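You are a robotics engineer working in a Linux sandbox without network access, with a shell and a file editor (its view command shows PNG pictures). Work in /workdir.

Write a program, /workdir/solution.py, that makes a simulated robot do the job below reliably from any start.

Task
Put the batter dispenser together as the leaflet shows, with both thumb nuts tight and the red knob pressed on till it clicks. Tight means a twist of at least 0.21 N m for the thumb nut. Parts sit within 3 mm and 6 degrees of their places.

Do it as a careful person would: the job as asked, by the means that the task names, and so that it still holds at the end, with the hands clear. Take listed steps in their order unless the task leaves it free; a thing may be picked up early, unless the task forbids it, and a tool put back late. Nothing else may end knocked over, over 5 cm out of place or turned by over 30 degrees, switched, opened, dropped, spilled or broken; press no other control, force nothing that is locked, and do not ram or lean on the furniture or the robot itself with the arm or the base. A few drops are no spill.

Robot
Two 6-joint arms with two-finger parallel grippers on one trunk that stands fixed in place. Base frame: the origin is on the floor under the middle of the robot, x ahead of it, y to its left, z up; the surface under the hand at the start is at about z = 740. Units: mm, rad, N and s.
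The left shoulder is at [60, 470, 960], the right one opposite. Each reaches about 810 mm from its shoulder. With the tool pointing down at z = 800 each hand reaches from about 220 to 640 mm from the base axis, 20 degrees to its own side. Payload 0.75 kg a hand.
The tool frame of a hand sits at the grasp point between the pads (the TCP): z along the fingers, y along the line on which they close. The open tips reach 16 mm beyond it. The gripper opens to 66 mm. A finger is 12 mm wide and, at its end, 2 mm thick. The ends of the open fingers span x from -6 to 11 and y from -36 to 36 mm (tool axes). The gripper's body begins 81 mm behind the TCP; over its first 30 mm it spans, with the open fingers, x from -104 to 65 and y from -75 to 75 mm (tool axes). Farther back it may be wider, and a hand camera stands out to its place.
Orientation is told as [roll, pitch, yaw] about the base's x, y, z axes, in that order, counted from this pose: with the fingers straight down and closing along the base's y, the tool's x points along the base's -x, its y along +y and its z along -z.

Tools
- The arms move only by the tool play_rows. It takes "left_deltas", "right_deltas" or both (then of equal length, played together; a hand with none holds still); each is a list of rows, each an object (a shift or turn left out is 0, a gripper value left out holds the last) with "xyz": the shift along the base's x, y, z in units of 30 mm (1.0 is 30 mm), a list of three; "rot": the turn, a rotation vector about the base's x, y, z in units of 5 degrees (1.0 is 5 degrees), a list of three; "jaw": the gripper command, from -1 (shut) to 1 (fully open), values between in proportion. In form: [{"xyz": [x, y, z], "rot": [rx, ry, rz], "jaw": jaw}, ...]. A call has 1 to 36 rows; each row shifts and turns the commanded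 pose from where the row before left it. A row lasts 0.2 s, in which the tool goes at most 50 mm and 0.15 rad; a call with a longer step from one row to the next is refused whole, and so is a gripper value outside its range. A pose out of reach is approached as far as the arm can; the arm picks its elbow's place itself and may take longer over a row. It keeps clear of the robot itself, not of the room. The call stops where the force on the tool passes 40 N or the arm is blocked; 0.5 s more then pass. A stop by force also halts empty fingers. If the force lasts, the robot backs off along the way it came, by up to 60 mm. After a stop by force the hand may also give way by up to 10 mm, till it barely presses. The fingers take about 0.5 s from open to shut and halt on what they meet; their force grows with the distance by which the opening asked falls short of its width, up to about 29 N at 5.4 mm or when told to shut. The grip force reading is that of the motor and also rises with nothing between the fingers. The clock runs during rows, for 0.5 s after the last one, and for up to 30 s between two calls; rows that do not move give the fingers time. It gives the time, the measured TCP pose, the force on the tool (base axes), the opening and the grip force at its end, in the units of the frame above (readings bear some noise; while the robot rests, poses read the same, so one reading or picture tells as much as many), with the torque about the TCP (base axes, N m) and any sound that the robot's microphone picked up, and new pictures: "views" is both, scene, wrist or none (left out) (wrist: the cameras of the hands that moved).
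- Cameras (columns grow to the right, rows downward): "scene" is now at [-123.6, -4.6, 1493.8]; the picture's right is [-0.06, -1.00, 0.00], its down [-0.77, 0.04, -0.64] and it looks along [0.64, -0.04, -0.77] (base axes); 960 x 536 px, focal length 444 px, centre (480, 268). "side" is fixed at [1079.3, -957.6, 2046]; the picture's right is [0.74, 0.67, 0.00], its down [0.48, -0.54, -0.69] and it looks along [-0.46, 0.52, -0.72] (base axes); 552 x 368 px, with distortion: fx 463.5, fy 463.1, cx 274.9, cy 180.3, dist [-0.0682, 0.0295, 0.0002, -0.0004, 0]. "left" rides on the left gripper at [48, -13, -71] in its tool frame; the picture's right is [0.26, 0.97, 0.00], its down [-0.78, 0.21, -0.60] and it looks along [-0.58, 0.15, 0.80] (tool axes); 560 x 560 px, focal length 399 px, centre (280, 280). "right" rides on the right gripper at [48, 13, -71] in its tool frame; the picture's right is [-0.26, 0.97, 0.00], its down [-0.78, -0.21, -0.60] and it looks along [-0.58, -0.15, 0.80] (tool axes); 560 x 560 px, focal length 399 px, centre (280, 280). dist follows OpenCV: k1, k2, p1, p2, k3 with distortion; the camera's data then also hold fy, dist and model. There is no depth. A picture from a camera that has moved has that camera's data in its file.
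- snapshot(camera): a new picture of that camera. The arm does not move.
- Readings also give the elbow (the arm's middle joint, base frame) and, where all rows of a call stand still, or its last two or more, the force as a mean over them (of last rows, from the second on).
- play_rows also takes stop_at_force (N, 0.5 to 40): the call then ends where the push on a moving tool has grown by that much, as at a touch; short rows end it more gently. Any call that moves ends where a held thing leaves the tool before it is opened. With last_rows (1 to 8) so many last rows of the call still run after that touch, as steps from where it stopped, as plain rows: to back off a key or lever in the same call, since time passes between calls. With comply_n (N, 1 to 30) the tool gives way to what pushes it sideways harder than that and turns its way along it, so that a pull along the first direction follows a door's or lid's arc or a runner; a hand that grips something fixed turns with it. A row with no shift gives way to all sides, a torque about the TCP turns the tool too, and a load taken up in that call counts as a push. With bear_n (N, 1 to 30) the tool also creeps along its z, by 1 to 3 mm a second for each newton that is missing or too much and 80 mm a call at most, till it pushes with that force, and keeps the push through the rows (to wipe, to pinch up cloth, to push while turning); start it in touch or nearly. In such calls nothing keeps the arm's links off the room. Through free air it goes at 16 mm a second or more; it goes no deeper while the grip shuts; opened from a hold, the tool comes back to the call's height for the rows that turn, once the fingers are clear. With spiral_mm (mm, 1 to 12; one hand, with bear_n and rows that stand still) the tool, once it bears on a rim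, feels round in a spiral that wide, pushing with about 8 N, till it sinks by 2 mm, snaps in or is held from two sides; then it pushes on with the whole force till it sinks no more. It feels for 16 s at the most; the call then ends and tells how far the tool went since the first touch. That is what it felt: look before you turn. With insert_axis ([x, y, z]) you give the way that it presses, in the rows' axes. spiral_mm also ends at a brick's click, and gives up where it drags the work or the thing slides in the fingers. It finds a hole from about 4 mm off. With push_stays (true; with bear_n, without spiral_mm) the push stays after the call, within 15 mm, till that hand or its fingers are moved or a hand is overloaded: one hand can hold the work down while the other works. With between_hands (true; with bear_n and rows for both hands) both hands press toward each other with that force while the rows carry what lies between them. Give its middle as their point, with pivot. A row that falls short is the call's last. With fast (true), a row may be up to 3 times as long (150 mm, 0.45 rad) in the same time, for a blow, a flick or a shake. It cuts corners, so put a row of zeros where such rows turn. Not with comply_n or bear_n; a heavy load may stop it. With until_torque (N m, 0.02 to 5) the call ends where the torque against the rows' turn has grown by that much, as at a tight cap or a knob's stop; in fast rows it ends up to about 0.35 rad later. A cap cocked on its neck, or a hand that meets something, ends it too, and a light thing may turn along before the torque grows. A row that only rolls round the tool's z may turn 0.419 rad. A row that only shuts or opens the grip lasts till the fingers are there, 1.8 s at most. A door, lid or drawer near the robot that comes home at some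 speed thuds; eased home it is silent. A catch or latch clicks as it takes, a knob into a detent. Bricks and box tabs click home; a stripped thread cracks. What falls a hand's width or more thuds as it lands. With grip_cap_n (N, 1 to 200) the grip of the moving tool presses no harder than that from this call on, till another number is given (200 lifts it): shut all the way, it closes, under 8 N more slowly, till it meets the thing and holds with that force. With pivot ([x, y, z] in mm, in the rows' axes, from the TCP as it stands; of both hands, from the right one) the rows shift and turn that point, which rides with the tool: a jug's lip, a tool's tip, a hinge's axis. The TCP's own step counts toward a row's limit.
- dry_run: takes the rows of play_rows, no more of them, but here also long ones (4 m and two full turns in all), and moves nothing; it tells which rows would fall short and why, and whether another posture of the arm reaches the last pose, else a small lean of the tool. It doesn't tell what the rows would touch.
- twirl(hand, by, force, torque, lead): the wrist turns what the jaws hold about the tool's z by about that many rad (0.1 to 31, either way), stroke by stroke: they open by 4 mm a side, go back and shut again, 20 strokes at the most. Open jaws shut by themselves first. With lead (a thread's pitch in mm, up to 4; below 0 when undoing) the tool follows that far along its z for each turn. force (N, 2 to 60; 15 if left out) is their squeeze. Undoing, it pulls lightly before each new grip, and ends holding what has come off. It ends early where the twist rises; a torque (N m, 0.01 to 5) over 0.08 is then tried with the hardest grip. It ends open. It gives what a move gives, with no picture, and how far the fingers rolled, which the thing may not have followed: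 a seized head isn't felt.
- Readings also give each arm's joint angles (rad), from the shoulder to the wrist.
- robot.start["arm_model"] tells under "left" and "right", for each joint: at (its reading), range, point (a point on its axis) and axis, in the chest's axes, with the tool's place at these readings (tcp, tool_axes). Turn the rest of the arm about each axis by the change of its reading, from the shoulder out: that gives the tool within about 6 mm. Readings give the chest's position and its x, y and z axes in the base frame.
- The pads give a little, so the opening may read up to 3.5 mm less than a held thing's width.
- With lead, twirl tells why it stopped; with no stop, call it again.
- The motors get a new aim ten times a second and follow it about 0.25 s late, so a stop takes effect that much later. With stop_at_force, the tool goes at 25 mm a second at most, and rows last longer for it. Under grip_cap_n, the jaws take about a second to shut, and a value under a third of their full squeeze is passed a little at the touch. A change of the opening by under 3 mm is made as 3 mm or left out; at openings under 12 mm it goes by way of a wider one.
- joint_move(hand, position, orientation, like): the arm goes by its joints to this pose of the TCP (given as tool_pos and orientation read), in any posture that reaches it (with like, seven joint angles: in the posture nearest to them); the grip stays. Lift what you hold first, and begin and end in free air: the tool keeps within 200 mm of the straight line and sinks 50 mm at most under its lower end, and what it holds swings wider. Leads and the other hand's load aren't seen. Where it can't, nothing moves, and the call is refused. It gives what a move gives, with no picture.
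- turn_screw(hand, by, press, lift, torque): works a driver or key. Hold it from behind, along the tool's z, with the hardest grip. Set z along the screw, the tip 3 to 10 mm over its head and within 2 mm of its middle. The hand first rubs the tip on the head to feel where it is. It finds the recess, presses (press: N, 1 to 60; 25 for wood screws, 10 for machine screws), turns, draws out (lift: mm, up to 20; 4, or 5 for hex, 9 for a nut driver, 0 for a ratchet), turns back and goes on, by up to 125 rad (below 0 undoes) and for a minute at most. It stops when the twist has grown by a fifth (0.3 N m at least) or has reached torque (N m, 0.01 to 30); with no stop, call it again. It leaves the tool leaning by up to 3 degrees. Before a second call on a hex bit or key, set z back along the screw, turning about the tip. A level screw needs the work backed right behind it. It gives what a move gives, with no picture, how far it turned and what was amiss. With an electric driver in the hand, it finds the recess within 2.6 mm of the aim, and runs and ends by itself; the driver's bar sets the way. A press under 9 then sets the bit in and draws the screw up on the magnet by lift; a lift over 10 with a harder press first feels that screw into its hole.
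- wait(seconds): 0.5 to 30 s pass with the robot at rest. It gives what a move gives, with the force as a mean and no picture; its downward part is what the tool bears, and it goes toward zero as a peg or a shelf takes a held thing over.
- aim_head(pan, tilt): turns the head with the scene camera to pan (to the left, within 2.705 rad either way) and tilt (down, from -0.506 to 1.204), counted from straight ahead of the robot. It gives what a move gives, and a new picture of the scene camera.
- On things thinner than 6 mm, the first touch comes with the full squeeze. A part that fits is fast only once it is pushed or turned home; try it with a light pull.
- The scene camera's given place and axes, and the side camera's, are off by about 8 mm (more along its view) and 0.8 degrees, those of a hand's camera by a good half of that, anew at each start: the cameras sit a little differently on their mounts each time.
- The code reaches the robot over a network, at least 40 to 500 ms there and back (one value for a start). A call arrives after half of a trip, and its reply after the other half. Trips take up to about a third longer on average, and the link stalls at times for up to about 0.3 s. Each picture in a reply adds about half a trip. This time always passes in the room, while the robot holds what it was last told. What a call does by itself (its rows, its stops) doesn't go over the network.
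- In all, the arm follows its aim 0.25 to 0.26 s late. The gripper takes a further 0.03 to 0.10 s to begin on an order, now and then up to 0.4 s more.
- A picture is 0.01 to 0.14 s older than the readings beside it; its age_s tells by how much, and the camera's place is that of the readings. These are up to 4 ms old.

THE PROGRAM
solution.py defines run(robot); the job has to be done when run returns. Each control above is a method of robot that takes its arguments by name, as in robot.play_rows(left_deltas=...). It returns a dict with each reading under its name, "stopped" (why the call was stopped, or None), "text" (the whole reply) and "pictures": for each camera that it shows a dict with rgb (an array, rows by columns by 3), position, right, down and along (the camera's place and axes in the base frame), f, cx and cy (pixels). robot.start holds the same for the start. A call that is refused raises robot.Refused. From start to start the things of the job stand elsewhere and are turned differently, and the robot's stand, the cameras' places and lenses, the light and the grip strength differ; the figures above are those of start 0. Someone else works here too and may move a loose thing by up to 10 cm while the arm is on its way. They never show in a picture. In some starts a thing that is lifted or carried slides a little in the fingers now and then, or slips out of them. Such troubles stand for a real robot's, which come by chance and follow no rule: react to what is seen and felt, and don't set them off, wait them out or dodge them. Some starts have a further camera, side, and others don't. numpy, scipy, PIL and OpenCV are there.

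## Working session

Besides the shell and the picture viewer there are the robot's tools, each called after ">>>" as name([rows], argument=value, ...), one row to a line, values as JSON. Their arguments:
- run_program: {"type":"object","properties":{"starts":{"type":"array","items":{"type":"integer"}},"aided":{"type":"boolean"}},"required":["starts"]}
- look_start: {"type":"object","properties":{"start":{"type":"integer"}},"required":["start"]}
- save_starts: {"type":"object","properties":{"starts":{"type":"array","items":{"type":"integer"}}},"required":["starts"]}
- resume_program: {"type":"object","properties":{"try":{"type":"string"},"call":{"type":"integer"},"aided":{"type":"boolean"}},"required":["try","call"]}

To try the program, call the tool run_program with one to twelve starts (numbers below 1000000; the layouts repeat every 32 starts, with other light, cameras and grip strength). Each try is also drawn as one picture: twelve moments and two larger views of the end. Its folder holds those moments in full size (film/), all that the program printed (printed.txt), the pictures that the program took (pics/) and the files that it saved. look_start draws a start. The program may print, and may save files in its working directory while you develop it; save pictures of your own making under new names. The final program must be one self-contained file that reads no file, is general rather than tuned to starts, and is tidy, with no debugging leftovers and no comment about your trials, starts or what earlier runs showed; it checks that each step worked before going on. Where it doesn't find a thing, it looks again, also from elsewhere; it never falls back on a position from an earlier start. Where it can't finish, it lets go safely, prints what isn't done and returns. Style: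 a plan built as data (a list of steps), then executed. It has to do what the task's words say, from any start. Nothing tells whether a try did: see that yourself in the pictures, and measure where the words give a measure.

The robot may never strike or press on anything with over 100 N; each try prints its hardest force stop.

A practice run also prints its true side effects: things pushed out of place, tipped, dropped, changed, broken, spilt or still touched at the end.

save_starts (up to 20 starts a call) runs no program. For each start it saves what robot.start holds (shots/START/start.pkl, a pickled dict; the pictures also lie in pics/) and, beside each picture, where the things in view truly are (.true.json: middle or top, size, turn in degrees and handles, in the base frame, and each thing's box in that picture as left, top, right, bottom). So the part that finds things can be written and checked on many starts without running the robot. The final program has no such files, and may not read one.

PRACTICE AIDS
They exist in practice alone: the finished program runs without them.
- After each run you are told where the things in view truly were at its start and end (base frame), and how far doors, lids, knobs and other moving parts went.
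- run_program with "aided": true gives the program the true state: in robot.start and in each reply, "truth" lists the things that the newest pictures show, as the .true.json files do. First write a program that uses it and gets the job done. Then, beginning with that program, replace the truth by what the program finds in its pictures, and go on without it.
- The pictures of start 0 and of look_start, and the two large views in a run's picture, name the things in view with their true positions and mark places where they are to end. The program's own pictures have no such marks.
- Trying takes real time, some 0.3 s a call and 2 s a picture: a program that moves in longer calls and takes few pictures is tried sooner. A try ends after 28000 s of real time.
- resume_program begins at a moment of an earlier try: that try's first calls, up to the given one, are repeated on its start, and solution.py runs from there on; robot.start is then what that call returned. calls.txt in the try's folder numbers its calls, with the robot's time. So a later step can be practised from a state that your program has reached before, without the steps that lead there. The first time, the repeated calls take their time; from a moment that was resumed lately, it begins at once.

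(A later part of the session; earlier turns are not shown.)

```bash
cd /workdir && awk -F'[][]' '$2>=125 && $2<=411' runs/034_start78/notes.txt | grep -v "maybe" | cut -c1-190
```

```text
[125] found ring 0.79 [ 327.46 -187.46  757.77   -0.02    1.53]
[125] sought ring [ 328.84 -189.03  757.22] 3 True
[125] room bar 11.14 11.72
[125] room nut 2.43 2.85
[125] room nut 3.48 3.85
[125] room knob 3.75 3.93
[125] DONE move the parts that would be shut in
[125] carry cup left 3.1 [-1.8   1.8  24.57] 10.0
[129] refit cup 1 [-0.87 -0.57 -1.24 -0.4  -0.2  -0.  ] [0.1  0.2  0.34 0.42 0.48 2.2 ] 0.84 281
[134] gripped cup 50.4 [-0.17  0.16 -0.17  0.02  0.06 -0.29]
[136] refit cup 1.7 [ 0.1  -0.73  0.73  0.09 -0.22 -0.01] [0.12 0.11 0.24 0.46 0.31 1.29] 0.76 221
[146] refit base 1 [-0.1   1.95  1.04  0.04 -0.   -0.25] [0.15 0.16 0.14 0.11 0.1  0.12] 0.59 646
[146] refit cup 4 [ 2.01  0.4  -3.86  0.9  -0.31 -0.14] [0.14 0.17 0.16 0.51 0.39 1.97] 0.48 540
[146]   lined [ 0.05 -0.24  0.07  0.04 -0.   -0.04] [ 0.03  0.19  0.03  0.19  0.19 -0.02] [0.15 0.15 0.26 0.39 0.4  0.99]
[148] hover [-0.1  -0.6   3.47 -0.08 -0.08  0.23]
[149] peck [ 0.48 -1.24 -3.71 -0.29 -0.27  0.28] [-0.1  1.4  3. ]
[155] refit base 1 [-0.02 -0.18  0.1   0.    0.01  0.02] [0.21 0.24 0.44 0.15 0.14 0.23] 0.58 284
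[155] refit cup 4 [-1.3  -0.89  2.6  -0.05  0.33 -0.07] [0.18 0.13 0.26 0.53 0.39 1.97] 0.59 303
[155]   lined [-0.08 -0.29  0.03 -0.01  0.01  0.01] [-0.03 -0.89  0.05 -0.04 -0.03 -0.02] [0.12 0.08 0.19 0.33 0.28 0.99]
[155] sits cup True [ 0.89 -2.58 -2.04  0.23 -0.17 -0.  ]
[159] refit base 1 [-0.31  0.54 -0.19  0.02  0.03 -0.04] [0.18 0.21 0.29 0.14 0.14 0.16] 0.56 418
[159] refit cup 1.7 [ 0.69 -1.24 -2.07  0.18 -0.25 -0.  ] [0.16 0.17 0.31 0.48 0.47 3.74] 0.68 437
[159]   lined [ 0.01 -0.26 -0.28  0.01  0.03  0.01] [ 0.05 -0.06 -0.12 -0.04 -0.06 -0.  ] [0.12 0.12 0.23 0.34 0.33 2.19]
[159] sits cup True [ 1.1  -1.55 -1.73  0.1  -0.37  0.02]
[159] DONE set the cup in the low ring
[159] carry post left inf [ 8.21  0.   78.56] 40.0
[159] relay post 2.65 right [ 262. -168.  740.    0.    0.] 5
[162] refit post 1 [ 0.74  0.03  0.85  0.1   0.01 -1.13] [1.11 0.15 0.64 0.16 0.65 1.09] 0.79 244
[165] gripped post 11.0 [-0.72  0.5   0.79  0.01  0.1   0.23]
[167] refit post 1.7 [-0.82  0.43  0.03 -0.38 -0.71 -0.07] [0.76 0.18 0.94 0.37 1.29 0.58] 0.69 173
[170] refit post 1.7 [ 0.41  0.03  0.05 -0.36  0.84  0.11] [0.84 0.19 1.07 0.37 1.52 0.67] 0.77 170
[184] found post 0.74 [ 262.78 -168.56  821.45    1.86    0.32]
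[184] sought post [ 261.93 -167.22  821.58] 3 True
[184] carry post left 0.81 [ -0.    -1.02 123.89] 20.0
[187] refit post 1 [-0.11 -1.76 -0.44 -0.16 -0.03  2.83] [0.14 0.87 0.78 0.62 0.13 1.01] 0.85 272
[190] gripped post 11.0 [-0.44  0.39 -0.09 -0.05  0.02 -0.12]
[192] refit post 1.7 [-1.6  -0.6   1.42 -0.73 -1.22  0.07] [0.45 0.1  0.47 0.21 0.76 0.58] 0.85 207
[200] refit base 1 [ 0.92  0.96  0.8  -0.01  0.01  0.03] [0.25 0.18 0.19 0.12 0.12 0.2 ] 0.61 450
[200] refit post 1.0 [ 1.71 -0.57 -1.26 -0.18  0.98  0.17] [0.14 0.1  0.24 0.2  0.16 0.48] 0.67 676
[200]   lined [ 0.23 -0.48  0.09 -0.02  0.03 -0.06] [-0.37 -0.19 -0.25 -0.04 -0.14 -0.08] [0.45 0.24 0.53 0.23 0.24 0.49]
[205] hover [ 0.58  0.59  0.84  0.03 -0.03  0.03]
[206] peck [ 2.93 -1.24 -0.54 -0.41 -0.55  0.24] [10.1 -6.2  3.4]
[207] scrub [ 1.03 -0.05  0.14 -0.12 -0.23 -0.11] [0.3 0.1 1.7]
[214] refit base 1 [-0.02  0.53  0.27 -0.    0.01  0.12] [0.26 0.19 0.21 0.13 0.13 0.2 ] 0.61 437
[214] refit post 10 [-0.04 -1.92  0.9  -1.01  1.88  0.53] [0.17 0.08 0.23 0.28 0.16 0.68] 0.66 669
[214]   lined [ 0.26 -0.4   0.15 -0.01  0.03 -0.11] [-0.02 -0.25  0.02 -0.01 -0.36 -0.  ] [0.5  0.23 0.52 0.22 0.25 0.5 ]
[217] hover [-0.08  0.79  2.48  0.09  0.03  0.16]
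[218] peck [ 0.21  0.17 -2.48  0.06  0.01 -0.09] [-8.7  5.5 -1.9]
[219] peck [ 3.63 -2.9  -2.26 -0.55 -0.62  0.08] [ 9.7 -6.3  5.8]
[220] scrub [ 1.73 -2.71 -2.14 -0.27 -0.51 -0.06] [ 6.9 -3.3  2.4]
[226] refit base 1 [-0.53  0.51 -0.19  0.01  0.01  0.09] [0.26 0.19 0.2  0.13 0.12 0.21] 0.62 418
[226] refit post 4 [ 0.49 -1.69 -0.02 -0.82  2.09  0.37] [0.15 0.08 0.24 0.27 0.16 0.6 ] 0.66 673
[226]   lined [ 0.32 -0.44  0.26 -0.02  0.03 -0.09] [ 0.15 -0.2   0.09 -0.01 -0.37  0.05] [0.46 0.23 0.54 0.24 0.24 0.5 ]
[231] hover [ 1.04 -0.38  4.55 -0.05 -0.17 -0.04]
[232] peck [ 1.4  -0.58 -1.8  -0.2  -0.35  0.08] [-5.6  2.7 -0.4]
[233] peck [ 4.38 -3.07 -1.92 -0.68 -0.95  0.06] [-5.   3.3  0.5]
[234] scrub [ 2.51 -1.94 -1.72 -0.26 -0.92 -0.12] [-4.1  3.1  1.1]
[240] refit base 1 [-0.35  0.32 -0.17  0.01  0.    0.07] [0.28 0.19 0.21 0.13 0.12 0.21] 0.63 421
[240] refit post 4 [-0.84 -1.97 -0.24 -0.75  1.45  0.18] [0.16 0.08 0.23 0.29 0.17 0.62] 0.64 662
[240]   lined [-0.13 -0.65  0.36  0.01 -0.02  0.  ] [ 0.12 -0.22  0.35  0.2  -0.45 -0.08] [0.48 0.26 0.54 0.27 0.25 0.5 ]
[242] hover [ 0.36  0.31  3.02 -0.1  -0.03 -0.1 ]
[243] peck [ 1.24 -0.24 -1.81 -0.09 -0.34  0.02] [-5.8  3.7 -1.6]
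[244] peck [ 2.84 -1.86 -2.3  -0.44 -0.65  0.16] [-5.8  4.9 -0.8]
[245] scrub [ 0.74 -0.39 -1.87 -0.12 -0.65 -0.02] [-5.4  3.9  0.3]
[252] refit base 1 [ 0.05  0.68 -0.15 -0.    0.03 -0.03] [0.29 0.19 0.22 0.13 0.12 0.22] 0.63 412
[252] refit post 4 [-0.65 -1.33 -0.62 -1.02  1.49  0.31] [0.16 0.08 0.24 0.29 0.18 0.6 ] 0.57 662
[252]   lined [ 0.16 -0.87  0.03 -0.01  0.03 -0.18] [ 0.25 -0.18 -0.48 -0.34 -0.22  0.11] [0.44 0.25 0.54 0.27 0.25 0.5 ]
[257] hover [-0.5  -0.12  4.1   0.15 -0.   -0.11]
[258] peck [-0.88 -0.02 -7.23  0.    0.05 -0.  ] [ 8.5 -6.3  0.2]
[259] peck [ 0.34 -0.48 -7.73 -0.12 -0.2   0.07] [-1.9 -1.  -0.6]
[265] refit base 1 [ 0.13  1.04 -0.08 -0.02  0.01 -0.09] [0.25 0.2  0.2  0.13 0.13 0.23] 0.59 422
[265] refit post 1.7 [ 0.4  -0.88 -0.04 -0.45  0.95  0.46] [0.16 0.12 0.26 0.29 0.21 0.56] 0.66 539
[265]   lined [-0.26 -0.67  0.   -0.02  0.04 -0.06] [-0.04 -0.48 -0.07  0.09 -0.37  0.  ] [0.39 0.14 0.53 0.26 0.27 0.44]
[265] sits post True [-2.44 -0.5   0.51  0.16  0.56  0.09]
[274] refit base 1 [ 0.23  0.72 -0.01 -0.    0.01 -0.13] [0.28 0.21 0.21 0.13 0.12 0.22] 0.61 375
[274] refit post 1.7 [-3.21 -0.38  0.03  0.03 -0.74 -0.92] [0.1  0.11 0.32 0.16 0.15 0.72] 0.72 703
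[274]   lined [ 0.18 -0.36  0.16 -0.    0.   -0.03] [ 0.23 -0.32 -0.3   0.05  0.04  0.37] [0.35 0.38 0.59 0.19 0.19 0.7 ]
[274] sits post True [-2.54 -0.78 -0.41  0.09 -0.72 -0.4 ]
[274] DONE stand the first post in its socket
[274] carry post right 1.35 [  0.     1.02 103.89] 20.0
[278] refit post 1 [-0.31  0.23  0.74 -0.17 -0.06 -1.02] [0.14 0.94 0.59 0.61 0.14 0.96] 0.74 306
[281] gripped post 11.0 [-0.46  0.59 -0.12  0.05  0.03  0.07]
[283] refit post 1.7 [-0.2   0.52  0.99  0.43 -0.77  0.2 ] [0.83 0.21 0.73 0.28 0.56 0.63] 0.81 176
[288] refit base 1 [-0.54  0.12 -0.42  0.02 -0.01  0.07] [0.25 0.26 0.25 0.14 0.14 0.24] 0.59 253
[288] refit post 1.0 [-0.71 -0.03  0.1   0.22  1.35 -0.14] [0.16 0.12 0.18 0.23 0.18 0.49] 0.68 442
[288]   lined [-0.03 -0.13 -0.03  0.01  0.    0.07] [-0.52 -0.09  0.23  0.3  -0.13 -0.13] [0.47 0.17 0.46 0.24 0.3  0.49]
[291] hover [ 0.69 -0.21  3.15 -0.05 -0.13  0.38]
[292] peck [ 0.74  0.65 -1.96  0.23 -0.09 -0.08] [4. 6. 2.]
[293] peck [ 0.62  0.07 -6.7   0.26 -0.09 -0.33] [-3.9 -5.8 -2.4]
[300] refit base 1 [-0.98 -1.19 -0.34  0.03  0.03 -0.12] [0.23 0.23 0.21 0.13 0.13 0.18] 0.61 499
[300] refit post 1.7 [ 1.45  0.11 -0.47 -0.03  0.72 -0.2 ] [0.16 0.12 0.19 0.31 0.23 0.61] 0.55 468
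[300]   lined [ 0.17  0.28 -0.04 -0.    0.01  0.2 ] [-0.21  0.07  0.15  0.01 -0.   -0.11] [0.42 0.15 0.39 0.26 0.32 0.49]
[300] sits post True [-0.81  0.68  2.    0.14  0.54 -0.19]
[309] refit base 1 [-0.31 -0.68 -0.46  0.02  0.02 -0.04] [0.23 0.24 0.2  0.13 0.13 0.18] 0.64 575
[309] refit post 1.7 [-0.76 -0.03 -2.09 -0.38 -0.54 -0.18] [0.11 0.15 0.27 0.18 0.14 0.8 ] 0.54 721
[309]   lined [-0.3   0.32 -0.08 -0.01 -0.01  0.18] [-0.46 -0.4   0.13  0.05 -0.08  0.5 ] [0.42 0.34 0.59 0.19 0.2  0.7 ]
[309] sits post True [ 0.14 -0.39 -1.42 -0.33 -0.63  0.18]
[309] DONE stand the second post in its socket
[309] carry funnel left 0.54 [-35.09  41.5  104.  ] 0.0
[313] refit funnel 1 [-0.49 -0.64 -0.41 -0.11 -0.23  0.03] [0.28 0.19 0.41 0.29 0.26 0.29] 0.78 132
[317] gripped funnel 4.0 [ 1.05  0.18 -0.3  -0.12 -0.1   0.06]
[319] refit funnel 1.7 [-0.34 -2.07  0.54  0.36  0.26  1.35] [1.5  0.47 1.13 0.37 0.38 1.63] 0.62 47
[321] refit funnel 1.7 [-0.33 -2.07  0.16  0.37 -0.    1.27] [1.49 0.51 1.14 0.38 0.39 1.68] 0.61 48
[326] refit base 1 [-0.08  0.37  0.07 -0.02 -0.02 -0.04] [0.45 0.47 0.55 0.14 0.13 0.24] 0.62 194
[326] refit funnel 4 [ 2.66 -1.37 -2.29  0.64 -0.41  3.4 ] [0.51 0.31 0.45 0.28 0.27 0.36] 0.58 272
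[326]   lined [ 0.28 -0.04  0.04 -0.01 -0.    0.  ] [ 0.34 -1.28  0.07  0.79  0.51  2.6 ] [0.6  0.4  0.66 0.36 0.34 0.3 ]
[331] hover [-0.12 -1.26  3.41 -0.34  0.   -0.07]
[332] peck [ 2.05  0.42 -1.25 -0.   -0.39 -0.09] [-12.6  12.3  -5.3]
[333] scrub [-0.35  0.66 -4.3   0.06  0.1  -0.07] [ 1.9 -2.6 -2.8]
[334] peck [ 0.28  0.09 -8.55 -0.01  0.01 -0.07] [ 0.1 -0.6 -2.1]
[340] refit base 1 [ 0.29  0.14  0.2  -0.01  0.04  0.05] [0.4  0.45 0.5  0.13 0.12 0.23] 0.6 180
[340] refit funnel 1.7 [ 0.89 -1.21 -0.33  0.67  0.09  2.47] [0.42 0.28 0.42 0.28 0.24 0.3 ] 0.61 406
[340]   lined [ 0.27  0.05  0.04 -0.01  0.02 -0.07] [ 0.09 -1.03  0.17  0.71 -0.07  2.42] [0.56 0.46 0.66 0.33 0.3  0.29]
[340] sits funnel True [ 0.9  -1.    0.55 -0.24 -0.39  0.15]
[346] refit base 1 [-0.62  0.19  0.15 -0.03 -0.09 -0.17] [0.3  0.35 0.37 0.13 0.12 0.23] 0.66 333
[346] refit funnel 1.7 [-1.04  0.16  0.42 -0.37 -0.55  0.27] [0.24 0.32 0.27 0.23 0.24 0.28] 0.62 548
[346]   lined [-0.06  0.1   0.01 -0.02 -0.03 -0.05] [ 0.19 -0.17 -0.05 -0.07 -0.04  0.06] [0.28 0.49 0.48 0.27 0.25 0.24]
[346] sits funnel True [ 0.49 -0.75  0.2  -0.4  -0.47  0.55]
[346] DONE hang the funnel on the studs
[346] carry rod right 6.38 [  2.46  -4.27 129.46] 60.0
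[349] refit rod 1 [-0.89  0.27  0.88 -0.06  0.18 -0.01] [0.46 0.89 0.33 0.73 0.47 3.18] 0.68 99
[353] gripped rod 6.8 [ 0.6  -0.04 -0.09 -0.05 -0.04 -0.02]
[355] refit rod 1.7 [-0.5  -0.02  0.51  0.05 -0.97 -0.09] [0.52 0.27 0.77 1.13 1.11 0.75] 0.67 85
[362] refit base 4 [-0.14 -2.87 -0.73  0.02 -0.02  0.48] [0.38 0.41 0.29 0.13 0.13 0.23] 0.54 242
[362] refit rod 1.0 [ 2.72 -0.21  0.16  0.31  2.02 -0.53] [0.19 0.18 0.22 0.88 0.24 0.51] 0.61 481
[362]   lined [-0.38 -0.13 -0.33  0.   -0.03  0.  ] [ 0.04 -0.38 -0.33  0.09 -0.45 -0.16] [0.4  0.24 0.6  0.88 0.31 0.53]
[364] hover [-0.37 -0.43  1.15 -0.27 -0.03  0.25]
[365] peck [ 0.18 -0.15 -5.26  0.02 -0.11 -0.03] [-3.4 -1.5 -4.9]
[366] peck [-0.04 -0.33 -8.98  0.01  0.02 -0.14] [-4.2 -4.  -3.4]
[371] refit base 1 [ 0.31 -0.15  0.11  0.01  0.02 -0.09] [0.42 0.38 0.27 0.13 0.13 0.25] 0.4 191
[373] TROUBLE the base is not where it was
[381] refit base 2 [ 0.46  0.17 -0.24  0.04 -0.1   0.18] [0.26 0.25 0.19 0.1  0.1  0.15] 0.65 658
[382] STOPPED right False None
[390] refit base 1 [ 0.43 -0.28  0.29  0.04  0.01 -0.1 ] [0.38 0.38 0.25 0.12 0.12 0.23] 0.59 289
[390] refit rod 4 [ 4.78 -1.39  0.2   0.04 -1.04 -0.11] [0.2  0.19 0.27 1.73 0.29 1.03] 0.52 459
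[390]   lined [-0.96 -0.21 -0.17  0.   -0.05  0.07] [-0.4  -0.29 -0.13  0.16 -0.13 -0.33] [0.49 0.24 0.62 0.87 0.3  0.54]
[398] refit base 1 [ 0.79 -0.33 -0.39  0.02  0.04  0.01] [0.35 0.41 0.27 0.13 0.13 0.21] 0.59 234
[398] refit rod 1.0 [ 0.42 -0.75  1.06  0.25  0.51 -0.57] [0.19 0.22 0.23 0.87 0.23 0.52] 0.64 473
[398]   lined [-0.4  -0.02 -0.16 -0.01 -0.04 -0.03] [-0.07 -0.59  0.01  0.1  -0.09 -0.25] [0.54 0.24 0.62 0.87 0.29 0.54]
[400] hover [-1.32  0.84  0.5  -0.1   0.23  0.12]
[401] peck [-0.8  -0.1  -5.99 -0.04  0.15  0.16] [-3.4 -3.1 -4.3]
[402] peck [ 0.15  0.75 -7.22  0.16 -0.17  0.26] [ 4.8  4.2 -0.6]
[407] refit base 1 [ 0.71 -0.5  -0.19  0.01  0.04  0.06] [0.4  0.41 0.27 0.13 0.13 0.24] 0.44 185
[407] refit rod 1.7 [-1.73 -0.54 -0.41  0.01  0.01 -0.1 ] [0.35 0.26 0.29 1.15 0.37 0.73] 0.55 240
[407]   lined [-0.49  0.18 -0.14 -0.02 -0.05  0.01] [ 0.46 -0.43 -0.    0.09  0.28 -0.19] [0.46 0.19 0.56 0.88 0.38 0.58]
[407] sits rod True [ 0.08  1.03  2.37 -0.18 -0.18  0.07]
[411] refit base 1 [ 0.54 -0.39  0.03 -0.    0.02  0.02] [0.38 0.4  0.27 0.13 0.13 0.23] 0.47 184
[411] refit rod 1.7 [ 0.23  1.13  2.01 -0.81 -0.79  0.  ] [0.23 0.31 0.35 0.34 0.27 5.4 ] 0.65 240
[411]   lined [-0.39  0.13 -0.07 -0.02 -0.05  0.03] [-0.43  0.02 -0.42  0.14  0.22 -0.01] [0.38 0.73 0.29 0.36 0.29 3.18]
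[411] sits rod True [ 0.35  0.61  1.63 -0.65 -0.55 -0.06]
[411] DONE stand the valve rod in the funnel
[411] carry spring left 2.36 [ 0.99 -0.26 28.89] 20.0
```

View /workdir/runs/034_start78/film.png

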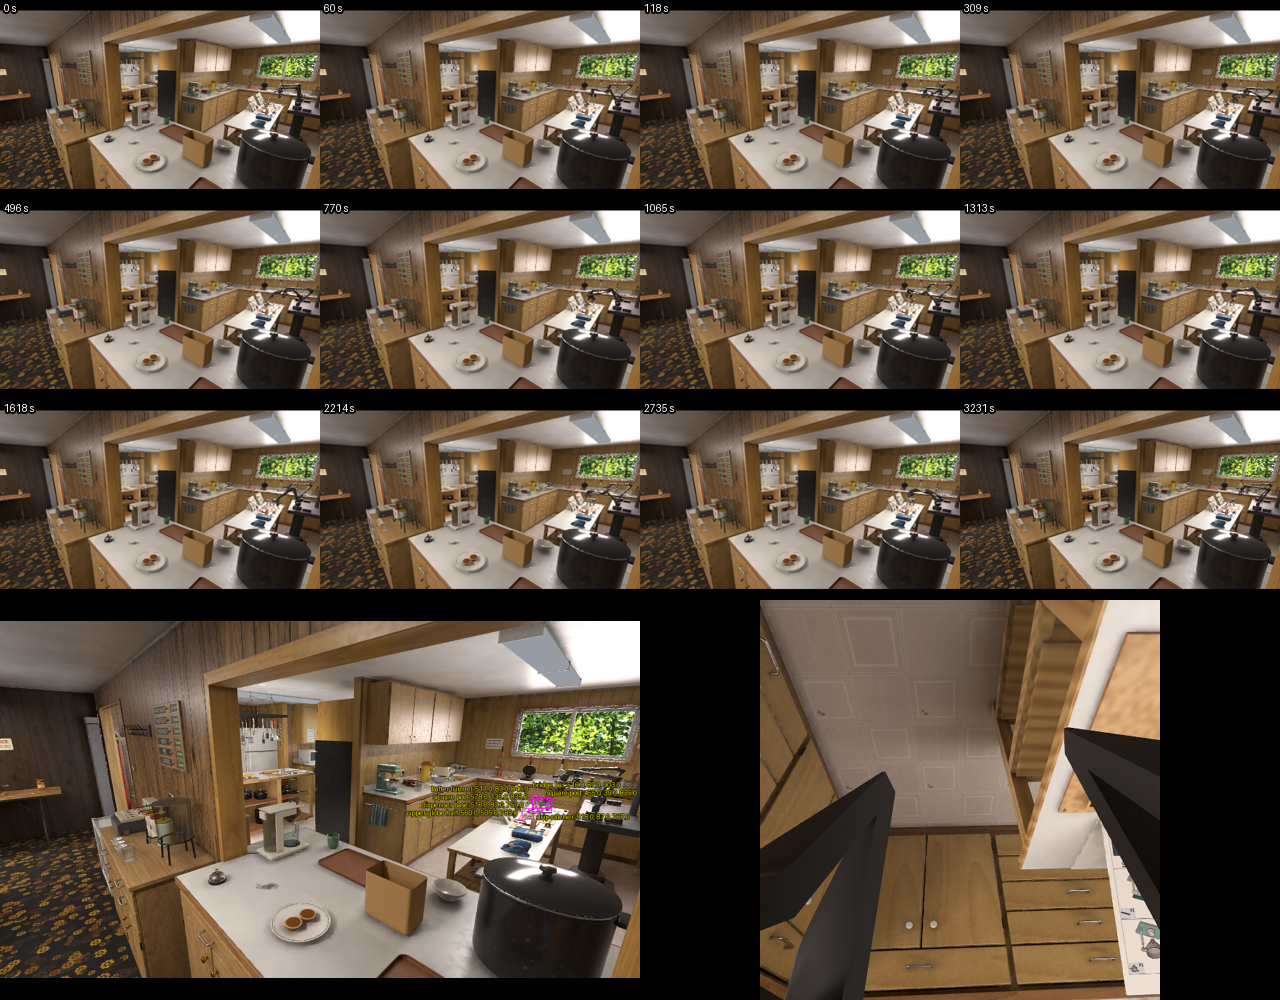

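```bash
cd /workdir && head -40 runs/034_start78/notes.txt | grep -v maybe | cut -c1-150; python3 tmp/see.py 034_start78 367-371 557-566
```

```text
[68] workplace [43.44 97.47 -0.88] 0.71 0.48
[68] leaflet -16.0
[68] found base 0.79 [461.36 -13.87 758.35  41.74   0.2 ]
[68] found funnel 0.77 [504.72 230.52 800.2   80.75   0.24]
[68] found bar 0.75 [281.66 -33.94 748.41 -89.99  30.01]
[68] found cup 0.88 [344.67 199.9  760.91 134.98   0.23]
[68] found rod 0.76 [ 434.24 -268.77  815.71    0.      0.49]
[68] found post 0.71 [ 528.83 -269.83  829.51   -1.54    0.48]
[68] found post 0.67 [ 529.27 -194.6   828.82   -0.88    0.22]
```

View /workdir/tmp/m.png

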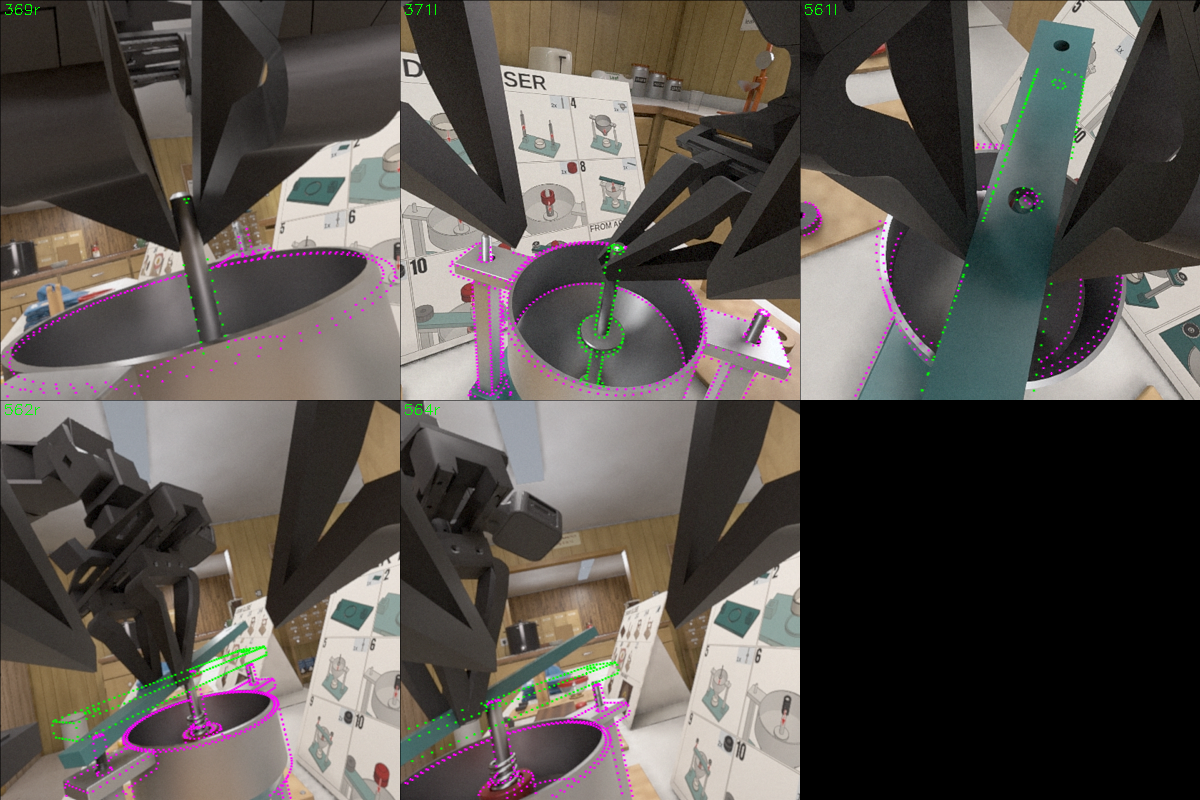

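```bash
cd /workdir && awk -F'[][]' '$2>=411 && $2<=820' runs/034_start78/notes.txt | grep -v "maybe" | cut -c1-170
```

```text
[411] refit base 1 [ 0.54 -0.39  0.03 -0.    0.02  0.02] [0.38 0.4  0.27 0.13 0.13 0.23] 0.47 184
[411] refit rod 1.7 [ 0.23  1.13  2.01 -0.81 -0.79  0.  ] [0.23 0.31 0.35 0.34 0.27 5.4 ] 0.65 240
[411]   lined [-0.39  0.13 -0.07 -0.02 -0.05  0.03] [-0.43  0.02 -0.42  0.14  0.22 -0.01] [0.38 0.73 0.29 0.36 0.29 3.18]
[411] sits rod True [ 0.35  0.61  1.63 -0.65 -0.55 -0.06]
[411] DONE stand the valve rod in the funnel
[411] carry spring left 2.36 [ 0.99 -0.26 28.89] 20.0
[415] refit spring 1 [ 0.52 -2.99  0.72 -0.25 -3.85  0.03] [0.58 0.14 0.78 0.5  0.66 3.17] 0.83 348
[419] gripped spring 14.2 [-0.68 -0.51  0.28 -0.05 -0.07 -0.31]
[421] refit spring 1.7 [ 0.77 -0.96  0.33 -0.09 -1.87  0.05] [0.3  0.11 0.59 0.56 0.57 1.24] 0.76 208
[429] refit rod 1 [0.06 0.1  0.37 0.42 0.13 0.  ] [0.48 0.43 0.33 0.29 0.31 0.1 ] 0.42 413
[429] refit spring 4 [-1.7  -1.37 -2.95  1.86  6.01 -0.82] [0.11 0.13 0.16 0.92 0.52 1.83] 0.47 668
[429]   lined [ 0.02  0.2   0.31  0.11 -0.03  0.  ] [-0.27 -1.36  0.17  1.6  -0.33 -0.71] [0.17 0.1  0.35 0.53 0.41 0.93]
[435] refit rod 1 [ 0.21  0.03  0.35 -0.1   0.26  0.  ] [0.57 0.48 0.37 0.32 0.37 0.1 ] 0.43 384
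[435] refit spring 4 [ 3.16 -1.64 -0.07 -0.22 -9.45  0.12] [0.14 0.1  0.23 0.64 0.45 1.94] 0.53 566
[435]   lined [ 0.07  0.29  0.77  0.27  0.1  -0.  ] [-0.02 -1.71 -0.06 -0.25 -0.35 -0.1 ] [0.17 0.09 0.35 0.36 0.33 0.97]
[442] refit rod 1 [-0.36  0.09  0.55  0.23 -0.12 -0.  ] [0.48 0.44 0.32 0.3  0.33 0.1 ] 0.48 428
[442] refit spring 1.0 [-0.09 -1.06  1.13  0.18  0.03 -0.16] [0.12 0.11 0.21 0.45 0.53 0.97] 0.48 566
[442]   lined [-0.3   0.11 -0.2   0.01 -0.05 -0.  ] [ 0.09 -1.06  0.09  0.13  1.16 -0.12] [0.17 0.09 0.33 0.38 0.36 0.97]
[447] hover [-0.19  0.5  -1.26  0.17  0.24  0.07]
[448] peck [-0.17  0.45 -6.75  0.02  0.07  0.01] [ 8.8 -8.4  0.2]
[449] peck [ -0.64   0.85 -10.5    0.06   0.11  -0.01] [-6.6  5.3 -3.4]
[452] refit rod 1 [ 0.19 -0.3   0.1   0.27  0.02  0.  ] [0.32 0.26 0.28 0.2  0.3  0.1 ] 0.49 253
[452] refit spring 1.7 [-1.81 -1.21 -0.06  0.13 -1.32 -0.15] [0.15 0.12 0.3  0.51 0.5  1.27] 0.38 358
[452]   lined [ 0.14 -0.07  0.15 -0.01 -0.02 -0.  ] [-0.15 -1.24  0.48  0.04  0.12 -0.04] [0.2  0.1  0.42 0.41 0.45 0.97]
[452] sits spring True [ 1.22  0.32  6.82 -0.47 -0.86  0.08]
[456] refit rod 1 [-0.5   0.4   0.1  -0.4  -0.13 -0.  ] [0.42 0.37 0.37 0.27 0.3  0.1 ] 0.53 266
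[456] refit spring 1.7 [-1.54  1.74 -0.05  0.78  0.01 -0.  ] [0.21 0.18 0.23 0.74 0.86 5.41] 0.64 492
[456]   lined [-0.18  0.33  0.13  0.2   0.12  0.  ] [-0.08  0.09 -0.09  0.32  0.28  0.  ] [0.35 0.22 0.59 0.71 0.82 3.18]
[456] sits spring True [-0.99  0.98 -0.13  1.1   0.28 -0.  ]
[456] DONE put the spring on the rod
[456] carry ring left 3.33 [-0.27  0.46 20.93] 30.0
[460] refit ring 1 [ 0.24 -2.56 -1.58 -1.9   0.06 -0.01] [0.33 0.47 0.49 0.73 0.74 3.18] 0.83 244
[465] gripped ring 25.8 [-0.09  0.27 -1.6  -0.19 -0.1  -0.11]
[467] refit ring 1.7 [ 0.06 -1.35  2.01  0.17 -0.29 -0.08] [0.22 0.13 0.41 0.86 0.47 1.17] 0.83 168
[475] refit rod 1 [ 0.07  0.13  0.09 -0.08 -0.05 -0.  ] [0.55 0.62 0.33 0.4  0.36 0.1 ] 0.5 292
[475] refit ring 4 [ 0.27 -0.67 -5.02 -0.3  -0.61  0.22] [0.14 0.2  0.18 1.23 0.73 1.8 ] 0.48 475
[475]   lined [ 0.02  0.31 -0.31  0.2  -0.02 -0.  ] [-0.04 -0.05 -0.24  0.15  1.37 -0.09] [0.23 0.18 0.38 0.73 0.57 0.92]
[482] refit rod 1 [ 0.12 -0.12  0.23  0.32  0.16  0.  ] [0.76 0.66 0.47 0.41 0.44 0.1 ] 0.41 202
[484] TROUBLE the rod is not where it was
[491] refit base 2 [ 0.68  4.44  0.72 -0.07  0.   -0.35] [0.31 0.32 0.27 0.1  0.1  0.17] 0.66 645
[498] refit rod 1 [-0.3  -0.04  0.45  0.43 -0.36  0.  ] [0.61 0.7  0.3  0.4  0.37 0.1 ] 0.48 198
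[498] refit ring 1.0 [ 1.4  -0.41  1.17 -0.11  2.57  0.04] [0.15 0.19 0.16 0.75 0.62 0.9 ] 0.6 462
[498]   lined [-0.11 -0.14 -0.27  0.14  0.06  0.  ] [-0.03 -0.66  0.57  0.06 -0.   -0.1 ] [0.2  0.11 0.34 0.66 0.4  0.87]
[502] hover [ 0.01 -0.48  3.94 -0.02 -0.14 -0.22]
[503] peck [ 0.28 -0.15 -6.85  0.1   0.01 -0.01] [-2.6  2.6 -1.2]
[504] peck [ 1.06 -0.87 -6.94 -0.22 -0.24  0.1 ] [ 5.8 -5.1  2.3]
[508] refit spring 1 [-1.31 -1.41  0.06 -0.08  0.38  0.01] [0.25 0.24 0.2  0.92 0.97 3.18] 0.61 421
[508] refit ring 10 [-0.74 -1.79 -1.64 -0.38 -4.16  0.08] [0.14 0.18 0.26 1.7  0.57 2.79] 0.51 297
[508]   lined [ 0.73 -0.72 -0.25 -1.87 -1.28 -0.  ] [-0.05 -1.74  0.32 -0.14  0.32 -0.06] [0.15 0.12 0.39 0.72 0.53 0.92]
[513] refit spring 1 [-0.41  0.32  0.51 -0.39 -0.89  0.  ] [0.17 0.16 0.16 0.63 0.73 3.18] 0.57 632
[513] refit ring 1.0 [-0.45 -0.4   0.61 -0.42 -1.42  0.18] [0.15 0.16 0.18 0.76 0.54 0.94] 0.55 465
[513]   lined [ 0.29 -0.2  -1.19  1.08  2.   -0.  ] [-0.15 -0.51  0.06  0.05 -0.02 -0.05] [0.17 0.11 0.31 0.67 0.45 0.92]
[518] hover [ 0.65  0.48  3.53  0.04 -0.08 -0.04]
[519] peck [ 0.76  1.   -6.07  0.05 -0.15  0.13] [ 1.6 -2.1 -0.2]
[520] peck [ -1.99   0.31 -13.28   0.46   0.34  -0.08] [-3.8  3.  -2.1]
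[524] refit rod 4 [-0.46 -3.48  0.36 -0.69 -0.25  0.  ] [0.36 0.36 0.27 0.24 0.24 0.1 ] 0.57 228
[524] refit ring 1.7 [ 0.5  -0.43  1.23 -0.03  0.7   0.  ] [0.18 0.22 0.2  0.96 0.8  1.21] 0.52 265
[524]   lined [-0.01 -0.04  0.03 -0.04  0.01 -0.  ] [ 0.12 -0.12  0.15 -0.27  0.68  0.15] [0.22 0.2  0.39 0.79 0.73 0.94]
[524] sits ring True [ 0.46  0.71  3.87  1.46  0.56 -0.13]
[529] refit rod 1 [ 0.47  0.12  0.04 -0.33 -0.32 -0.  ] [0.36 0.34 0.24 0.23 0.23 0.1 ] 0.54 243
[529] refit ring 1.7 [-0.56  1.15  2.44 -0.63  0.86  0.  ] [0.15 0.15 0.17 0.74 0.81 5.41] 0.63 406
[529]   lined [-0.02  0.04  0.06 -0.06 -0.09 -0.  ] [-0.05 -0.12 -0.05  1.66 -0.65 -0.02] [0.27 0.28 0.42 0.68 0.64 3.18]
[529] sits ring True [-0.22  0.18  2.39  1.02  0.21 -0.01]
[529] DONE put the red ring on the rod
[529] carry bar left 11.83 [-16.     3.58  16.5 ] 16.0
[534] refit bar 3 [-0.02 -0.88 -2.24 -0.93  7.63 -0.12] [0.31 0.62 0.8  0.56 1.35 0.23] 0.88 228
[538] gripped bar 26.0 [-0.55 -0.88  1.   -0.12 -0.07  0.1 ]
[540] refit bar 1.7 [-0.27  0.48  0.56  2.12 -0.07 -0.52] [0.53 0.14 0.47 1.   0.28 0.09] 0.88 200
[549] refit rod 4 [-0.62  2.52  0.01 -0.62  1.35 -0.  ] [1.82 1.86 0.47 1.04 1.01 0.1 ] 0.48 133
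[549] refit bar 1.0 [-0.23 -1.82 -1.81 -1.89  0.08  0.09] [0.49 0.1  0.15 0.66 0.11 0.1 ] 0.45 640
[549]   lined [ 0.03  0.05 -0.05  0.05  0.1  -0.  ] [-0.03 -1.54  0.56  0.69  0.26  0.12] [0.54 0.09 0.33 0.51 0.2  0.09]
[556] refit rod 1 [ 0.   -0.66  0.11  0.75 -0.5  -0.  ] [0.72 0.7  0.53 0.41 0.42 0.1 ] 0.52 111
[556] refit bar 1.0 [-0.36 -1.64 -1.31  2.13 -0.23  0.18] [0.55 0.08 0.09 0.39 0.09 0.09] 0.65 725
[556]   lined [ 0.16 -0.01  0.05 -0.1   0.06  0.  ] [ 0.2  -1.56  0.38  2.36  0.05  0.16] [0.56 0.12 0.42 0.41 0.18 0.1 ]
[558] hover [-0.09  0.06  3.13 -0.02 -0.14 -0.24]
[559] peck [ 0.18 -0.09 -3.61 -0.14 -0.27 -0.2 ] [-0.7  0.  -1.9]
[560] peck [-0.23  0.34 -7.86 -0.08 -0.07  0.21] [-4.5  3.8 -2.7]
[564] refit base 4 [-0.99  3.96  0.33 -0.02 -0.   -0.5 ] [0.46 0.61 0.27 0.14 0.14 0.45] 0.41 196
[566] TROUBLE the base is not where it was
[573] refit base 2 [ 0.04  0.07  0.17 -0.06 -0.04  0.02] [0.31 0.31 0.26 0.1  0.1  0.16] 0.68 641
[574] STOPPED left False None
[575] STOPPED right False None
[576] STOPPED right False None
[577] STOPPED right False None
[578] STOPPED left False None
[587] refit rod 1 [-0.25 -0.2  -0.02  0.4  -0.41 -0.  ] [0.85 0.86 0.45 0.49 0.48 0.1 ] 0.45 99
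[587] refit bar 4 [ 0.47  0.97 -0.21 18.29 -7.04  2.66] [0.3  0.15 0.11 0.49 0.1  0.13] 0.6 664
[587]   lined [ 0.06 -0.2   0.32  0.41  0.24  0.  ] [-0.77 -0.13  0.29 15.01 -0.44  2.53] [0.55 0.11 0.42 0.47 0.19 0.14]
[590] TROUBLE the bar has shifted
[593] refit bar 1.7 [ 0.32 -0.24  3.97  2.14  4.76  0.57] [0.7  0.14 0.56 1.02 0.46 0.12] 0.79 188
[607] found bar 0.87 [ 325.61   74.58  743.88 -179.79    0.11]
[607] sought bar [328.72  73.61 745.79] 3 True
[607] carry bar left inf [-31.79   0.    12.56] 40.0
[607] relay bar 8.32 left [310. -25. 750.  90.   0.] 5
[609] refit bar 1 [ 0.65 -0.64 -0.65 -0.2  -0.03 -0.15] [0.62 0.17 0.78 2.44 0.39 0.13] 0.89 163
[614] gripped bar 25.3 [-0.2   0.24 -1.55  0.12  0.06 -0.16]
[616] refit bar 1.7 [-0.21 -1.82 -0.42  3.88 -0.34 -0.35] [0.5  0.15 0.46 1.19 0.3  0.08] 0.86 178
[619] refit bar 1.7 [-0.07 -0.66  0.9   3.66  0.33 -0.35] [0.5  0.15 0.46 1.23 0.3  0.09] 0.87 190
[629] found bar 0.82 [311.15 -25.89 753.86  89.4    1.26]
[629] sought bar [310.39 -24.86 752.62] 3 True
[629] carry bar right 4.47 [-22.08   0.    17.7 ] 40.0
[632] refit bar 1 [-1.06  3.67  0.62 -0.12 -0.1  -0.17] [0.14 0.69 0.39 0.21 2.17 0.11] 0.83 199
[637] gripped bar 25.3 [-0.75  0.9   1.36 -0.02 -0.14  0.23]
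[639] refit bar 1.7 [-1.44 -0.88 -0.28  1.03 -0.32 -0.08] [0.17 0.15 0.31 0.93 0.14 0.8 ] 0.85 136
[648] refit rod 1 [-0.01 -0.67 -0.22  0.52 -0.35 -0.  ] [0.42 0.64 0.47 0.45 0.27 0.1 ] 0.51 205
[648] refit bar 4 [ 3.52 -1.08 -1.68  1.72  1.01  0.69] [0.14 0.13 0.16 0.39 0.12 0.34] 0.56 545
[648]   lined [-0.57  0.25  0.11 -0.14 -0.07 -0.  ] [-0.83  0.12  0.09  0.08 -0.58  0.26] [0.25 0.11 0.35 0.37 0.16 0.31]
[652] hover [ 0.38 -0.18  4.3  -0.13 -0.18  0.21]
[653] peck [ 0.61  1.07 -5.03  0.11  0.06  0.04] [5.3 8.1 0.7]
[654] peck [ 1.3   0.51 -9.18  0.07 -0.15 -0.08] [ 7.7  9.3 -1.4]
[659] refit base 4 [-0.45 -4.18  0.3   0.04  0.01  0.27] [0.46 0.44 0.25 0.13 0.13 0.41] 0.54 233
[659] refit bar 1.0 [-0.18  0.22 -0.12  0.18 -0.09 -0.14] [0.21 0.14 0.17 0.36 0.12 0.3 ] 0.74 481
[659]   lined [-0.04  0.12 -0.46 -0.01  0.   -0.04] [ 0.07  0.21  0.73  0.34 -0.09 -0.06] [0.2  0.1  0.25 0.3  0.1  0.26]
[666] refit base 1 [-0.2  -0.36  0.25  0.03 -0.02  0.08] [0.36 0.47 0.22 0.11 0.12 0.24] 0.59 160
[666] refit bar 1.0 [ 1.02 -0.99  0.29  1.48  0.09 -0.27] [0.2  0.14 0.16 0.37 0.11 0.33] 0.65 423
[666]   lined [-0.07 -0.08  0.32 -0.01  0.01  0.05] [-0.2  -1.19 -0.47  1.34  0.2  -0.08] [0.32 0.11 0.38 0.28 0.15 0.26]
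[669] hover [ 0.68 -0.31  4.26 -0.03 -0.2  -0.08]
[670] peck [ 0.49  0.52 -1.44  0.35 -0.11 -0.16] [-3.3 -5.5 -0.9]
[671] scrub [ 0.06  1.6  -5.68  0.13  0.23  0.07] [5.7 9.  0.2]
[672] peck [ -1.19   0.97 -12.     0.01   0.47   0.17] [-0.4 -0.9 -4.9]
[678] refit base 1 [ 0.66 -0.2   0.08  0.03  0.06 -0.02] [0.45 0.45 0.31 0.13 0.13 0.28] 0.4 178
[680] TROUBLE the base is not where it was
[687] refit base 2 [ 0.84  1.86 -0.65  0.04 -0.05 -0.16] [0.24 0.23 0.18 0.09 0.1  0.16] 0.71 641
[695] refit rod 1 [-0.13  0.1   0.31 -0.11 -0.13 -0.  ] [0.63 0.71 0.38 0.46 0.39 0.1 ] 0.53 174
[695] refit bar 1.0 [ 0.1   0.36 -0.22 -0.21  3.65  0.35] [0.13 0.16 0.14 0.29 0.13 0.28] 0.7 527
[695]   lined [-0.19  0.08  0.12 -0.11 -0.18  0.  ] [0.32 0.08 0.54 0.32 0.37 0.59] [0.32 0.16 0.39 0.32 0.2  0.3 ]
[701] refit rod 1 [ 0.13 -0.18  0.26  0.29  0.21 -0.  ] [0.66 0.68 0.39 0.46 0.4  0.1 ] 0.5 156
[701] refit bar 1.0 [-0.08 -0.17 -0.8   0.24 -0.19  0.4 ] [0.17 0.21 0.24 0.32 0.12 0.28] 0.72 579
[701]   lined [-0.06  0.15  0.09 -0.12 -0.11  0.  ] [-0.17 -0.2   0.13  0.14  0.06  0.53] [0.32 0.19 0.47 0.34 0.18 0.32]
[706] hover [-0.44 -1.    1.1  -0.12  0.19 -0.05]
[707] peck [ 2.34 -0.08  0.74  0.32 -0.46 -0.4 ] [-5.1 -7.9 -0.9]
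[708] scrub [ 1.18  1.84  1.95  0.66 -0.3   0.02] [-1.  -2.5 -2.5]
[714] refit rod 1 [ 0.07  0.1   0.03 -0.19  0.08  0.  ] [0.66 0.86 0.37 0.58 0.38 0.1 ] 0.53 122
[714] refit bar 1.0 [-0.07 -0.44  0.54 -0.89 -0.57 -0.46] [0.25 0.21 0.27 0.31 0.13 0.27] 0.57 472
[714]   lined [-0.25 -0.08  0.01  0.1  -0.22 -0.  ] [-0.19 -1.27  0.44  0.02  0.17 -0.34] [0.36 0.19 0.5  0.31 0.19 0.28]
[719] hover [-1.26  0.77  0.92  0.03  0.01  0.28]
[720] peck [-0.21 -0.79 -7.21 -0.2   0.27 -0.04] [-4.8 -6.2 -2.5]
[721] peck [ -0.96  -0.65 -12.41  -0.28   0.16  -0.05] [-4.  -5.1 -2.5]
[726] refit base 1 [-0.34 -0.31  0.39  0.03 -0.02  0.04] [0.41 0.43 0.25 0.13 0.13 0.26] 0.51 118
[726] refit bar 1.0 [ 0.01 -0.49  0.41  0.84 -1.33 -0.14] [0.2  0.14 0.17 0.46 0.16 0.42] 0.66 393
[726]   lined [-0.54  0.79  0.37 -0.05 -0.02  0.01] [-0.22 -0.69 -0.35  0.6   0.71  0.14] [0.25 0.13 0.41 0.33 0.17 0.32]
[729] hover [-0.18  0.07  2.94  0.02  0.06  0.16]
[730] peck [ 1.54 -1.04 -0.72  0.23 -0.29 -0.43] [-2.6 -3.7 -1.1]
[731] scrub [-0.16 -1.15 -5.93 -0.16  0.1  -0.03] [-0.1  0.2 -4.7]
[732] peck [ 0.53 -1.68 -8.07 -0.11 -0.12 -0.2 ] [ 0.2  0.1 -0.1]
[740] refit base 1 [ 0.2  -0.57  0.07 -0.    0.01 -0.02] [0.35 0.35 0.22 0.11 0.11 0.15] 0.53 261
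[740] refit bar 1.7 [-0.39 -0.42 -0.21 -0.1   0.61  0.21] [0.25 0.12 0.19 0.39 0.17 0.35] 0.72 460
[740]   lined [ 0.33 -0.33  0.01  0.02  0.05  0.04] [-0.02 -0.38  0.15 -0.2  -0.26  0.29] [0.27 0.13 0.29 0.36 0.15 0.34]
[740] sits bar True [-0.95  1.52  1.04  0.43  0.29  0.41]
[749] refit base 1 [-0.14  0.33  0.05 -0.02 -0.    0.06] [0.45 0.47 0.32 0.13 0.12 0.29] 0.56 158
[749] refit bar 1.7 [-0.99  0.77  0.52  0.23  0.12 -0.17] [0.17 0.17 0.15 0.41 0.36 0.17] 0.75 510
[749]   lined [-0.23  0.17 -0.11 -0.02  0.   -0.04] [ 0.16  0.15 -0.07 -0.22  0.24  0.04] [0.48 0.43 0.4  0.34 0.29 0.13]
[749] sits bar True [-0.48  0.31  0.51  0.05  0.35 -0.15]
[749] DONE lay the bar over the rod and the studs
[749] carry nut left 2.84 [ 0.99  0.26 20.89] 20.0
[753] refit nut 1 [-0.17 -0.68 -0.51 -0.17 -0.84 -0.  ] [0.53 0.28 0.69 1.3  1.19 3.18] 0.78 181
[758] gripped nut 26.4 [-0.76 -0.12  0.02  0.11  0.14  0.07]
[760] refit nut 1.7 [ 0.81 -0.9   0.42  0.03  0.85  0.01] [0.44 0.22 0.83 1.09 0.99 1.28] 0.53 110
[765] refit base 1 [ 0.09 -0.39 -0.05  0.02  0.01 -0.03] [0.45 0.47 0.36 0.13 0.14 0.31] 0.36 111
[767] TROUBLE the base is not where it was
[774] refit base 2 [ 0.95  2.53  0.28  0.02  0.02 -0.39] [0.31 0.31 0.27 0.1  0.1  0.16] 0.67 613
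[782] refit base 1 [-0.21  0.09  1.15  0.01 -0.01  0.04] [0.44 0.46 0.21 0.13 0.13 0.29] 0.48 182
[782] refit nut 1.0 [-0.05 -0.54 -1.71 -0.09 -1.21  0.04] [0.17 0.2  0.24 0.78 0.74 0.98] 0.48 393
[782]   lined [ 0.27 -0.68 -0.    0.04  0.02 -0.11] [ 0.04 -0.61 -0.36  0.23 -0.92 -0.09] [0.23 0.15 0.41 0.71 0.6  0.97]
[784] hover [ 0.37  0.31  2.65  0.06 -0.17 -0.06]
[785] peck [ 2.7  -1.24  0.84 -0.43 -0.81  0.1 ] [ 2.7 -1.8  4.4]
[786] scrub [ 1.4  -0.36  1.27 -0.26 -0.65 -0.06] [-9.3  6.7 -0.6]
[794] refit base 1 [-0.34  0.17  0.05 -0.01 -0.01  0.01] [0.48 0.43 0.21 0.13 0.13 0.28] 0.54 178
[794] refit nut 1.0 [ 0.05  0.3   0.17  0.07 -1.08 -0.02] [0.18 0.24 0.24 0.86 0.9  0.99] 0.39 366
[794]   lined [ 0.34 -0.15  0.33  0.02  0.01 -0.02] [-0.25  0.3   0.24 -0.06 -1.39  0.03] [0.22 0.18 0.42 0.67 0.63 0.98]
[798] hover [ 0.46  0.38  2.62  0.12 -0.08  0.1 ]
[799] peck [ 1.27 -0.9  -0.64 -0.43 -0.54  0.22] [-0.6 -0.4  1.2]
[800] scrub [-1.15 -0.73 -1.78  0.07  0.09 -0.18] [-13.7  10.1  -3.8]
[811] refit base 1 [-0.18 -0.12  0.22  0.   -0.01 -0.02] [0.49 0.47 0.2  0.13 0.13 0.27] 0.54 158
[811] refit nut 1.7 [-0.03 -0.01 -0.78 -0.76 -1.58  0.2 ] [0.2  0.24 0.18 0.91 0.75 1.28] 0.45 392
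[811]   lined [ 0.21 -0.01 -0.02  0.01  0.01 -0.03] [-0.03 -0.05  0.09 -0.3   2.31  0.09] [0.24 0.17 0.43 0.59 0.57 0.97]
[811] sits nut True [-0.55  0.45 -0.23  0.63  0.38 -0.01]
[818] refit base 1 [-0.24  0.09  0.07 -0.01 -0.03  0.09] [0.51 0.47 0.2  0.13 0.13 0.31] 0.54 154
[818] refit nut 1.7 [-0.35 -0.53 -0.78 -2.83 -0.11  0.  ] [0.2  0.18 0.13 0.76 0.72 5.41] 0.53 568
[818]   lined [-0.08  0.03  0.08  0.02 -0.02  0.05] [-0.35 -0.59 -0.03  0.27 -0.04  0.  ] [0.22 0.14 0.46 0.46 0.5  3.18]
[818] sits nut True [-0.08 -1.75 -1.   -2.56 -0.1  -0.14]
[818] DONE set the first thumb nut on
[818] stroke left 9 30.0
```

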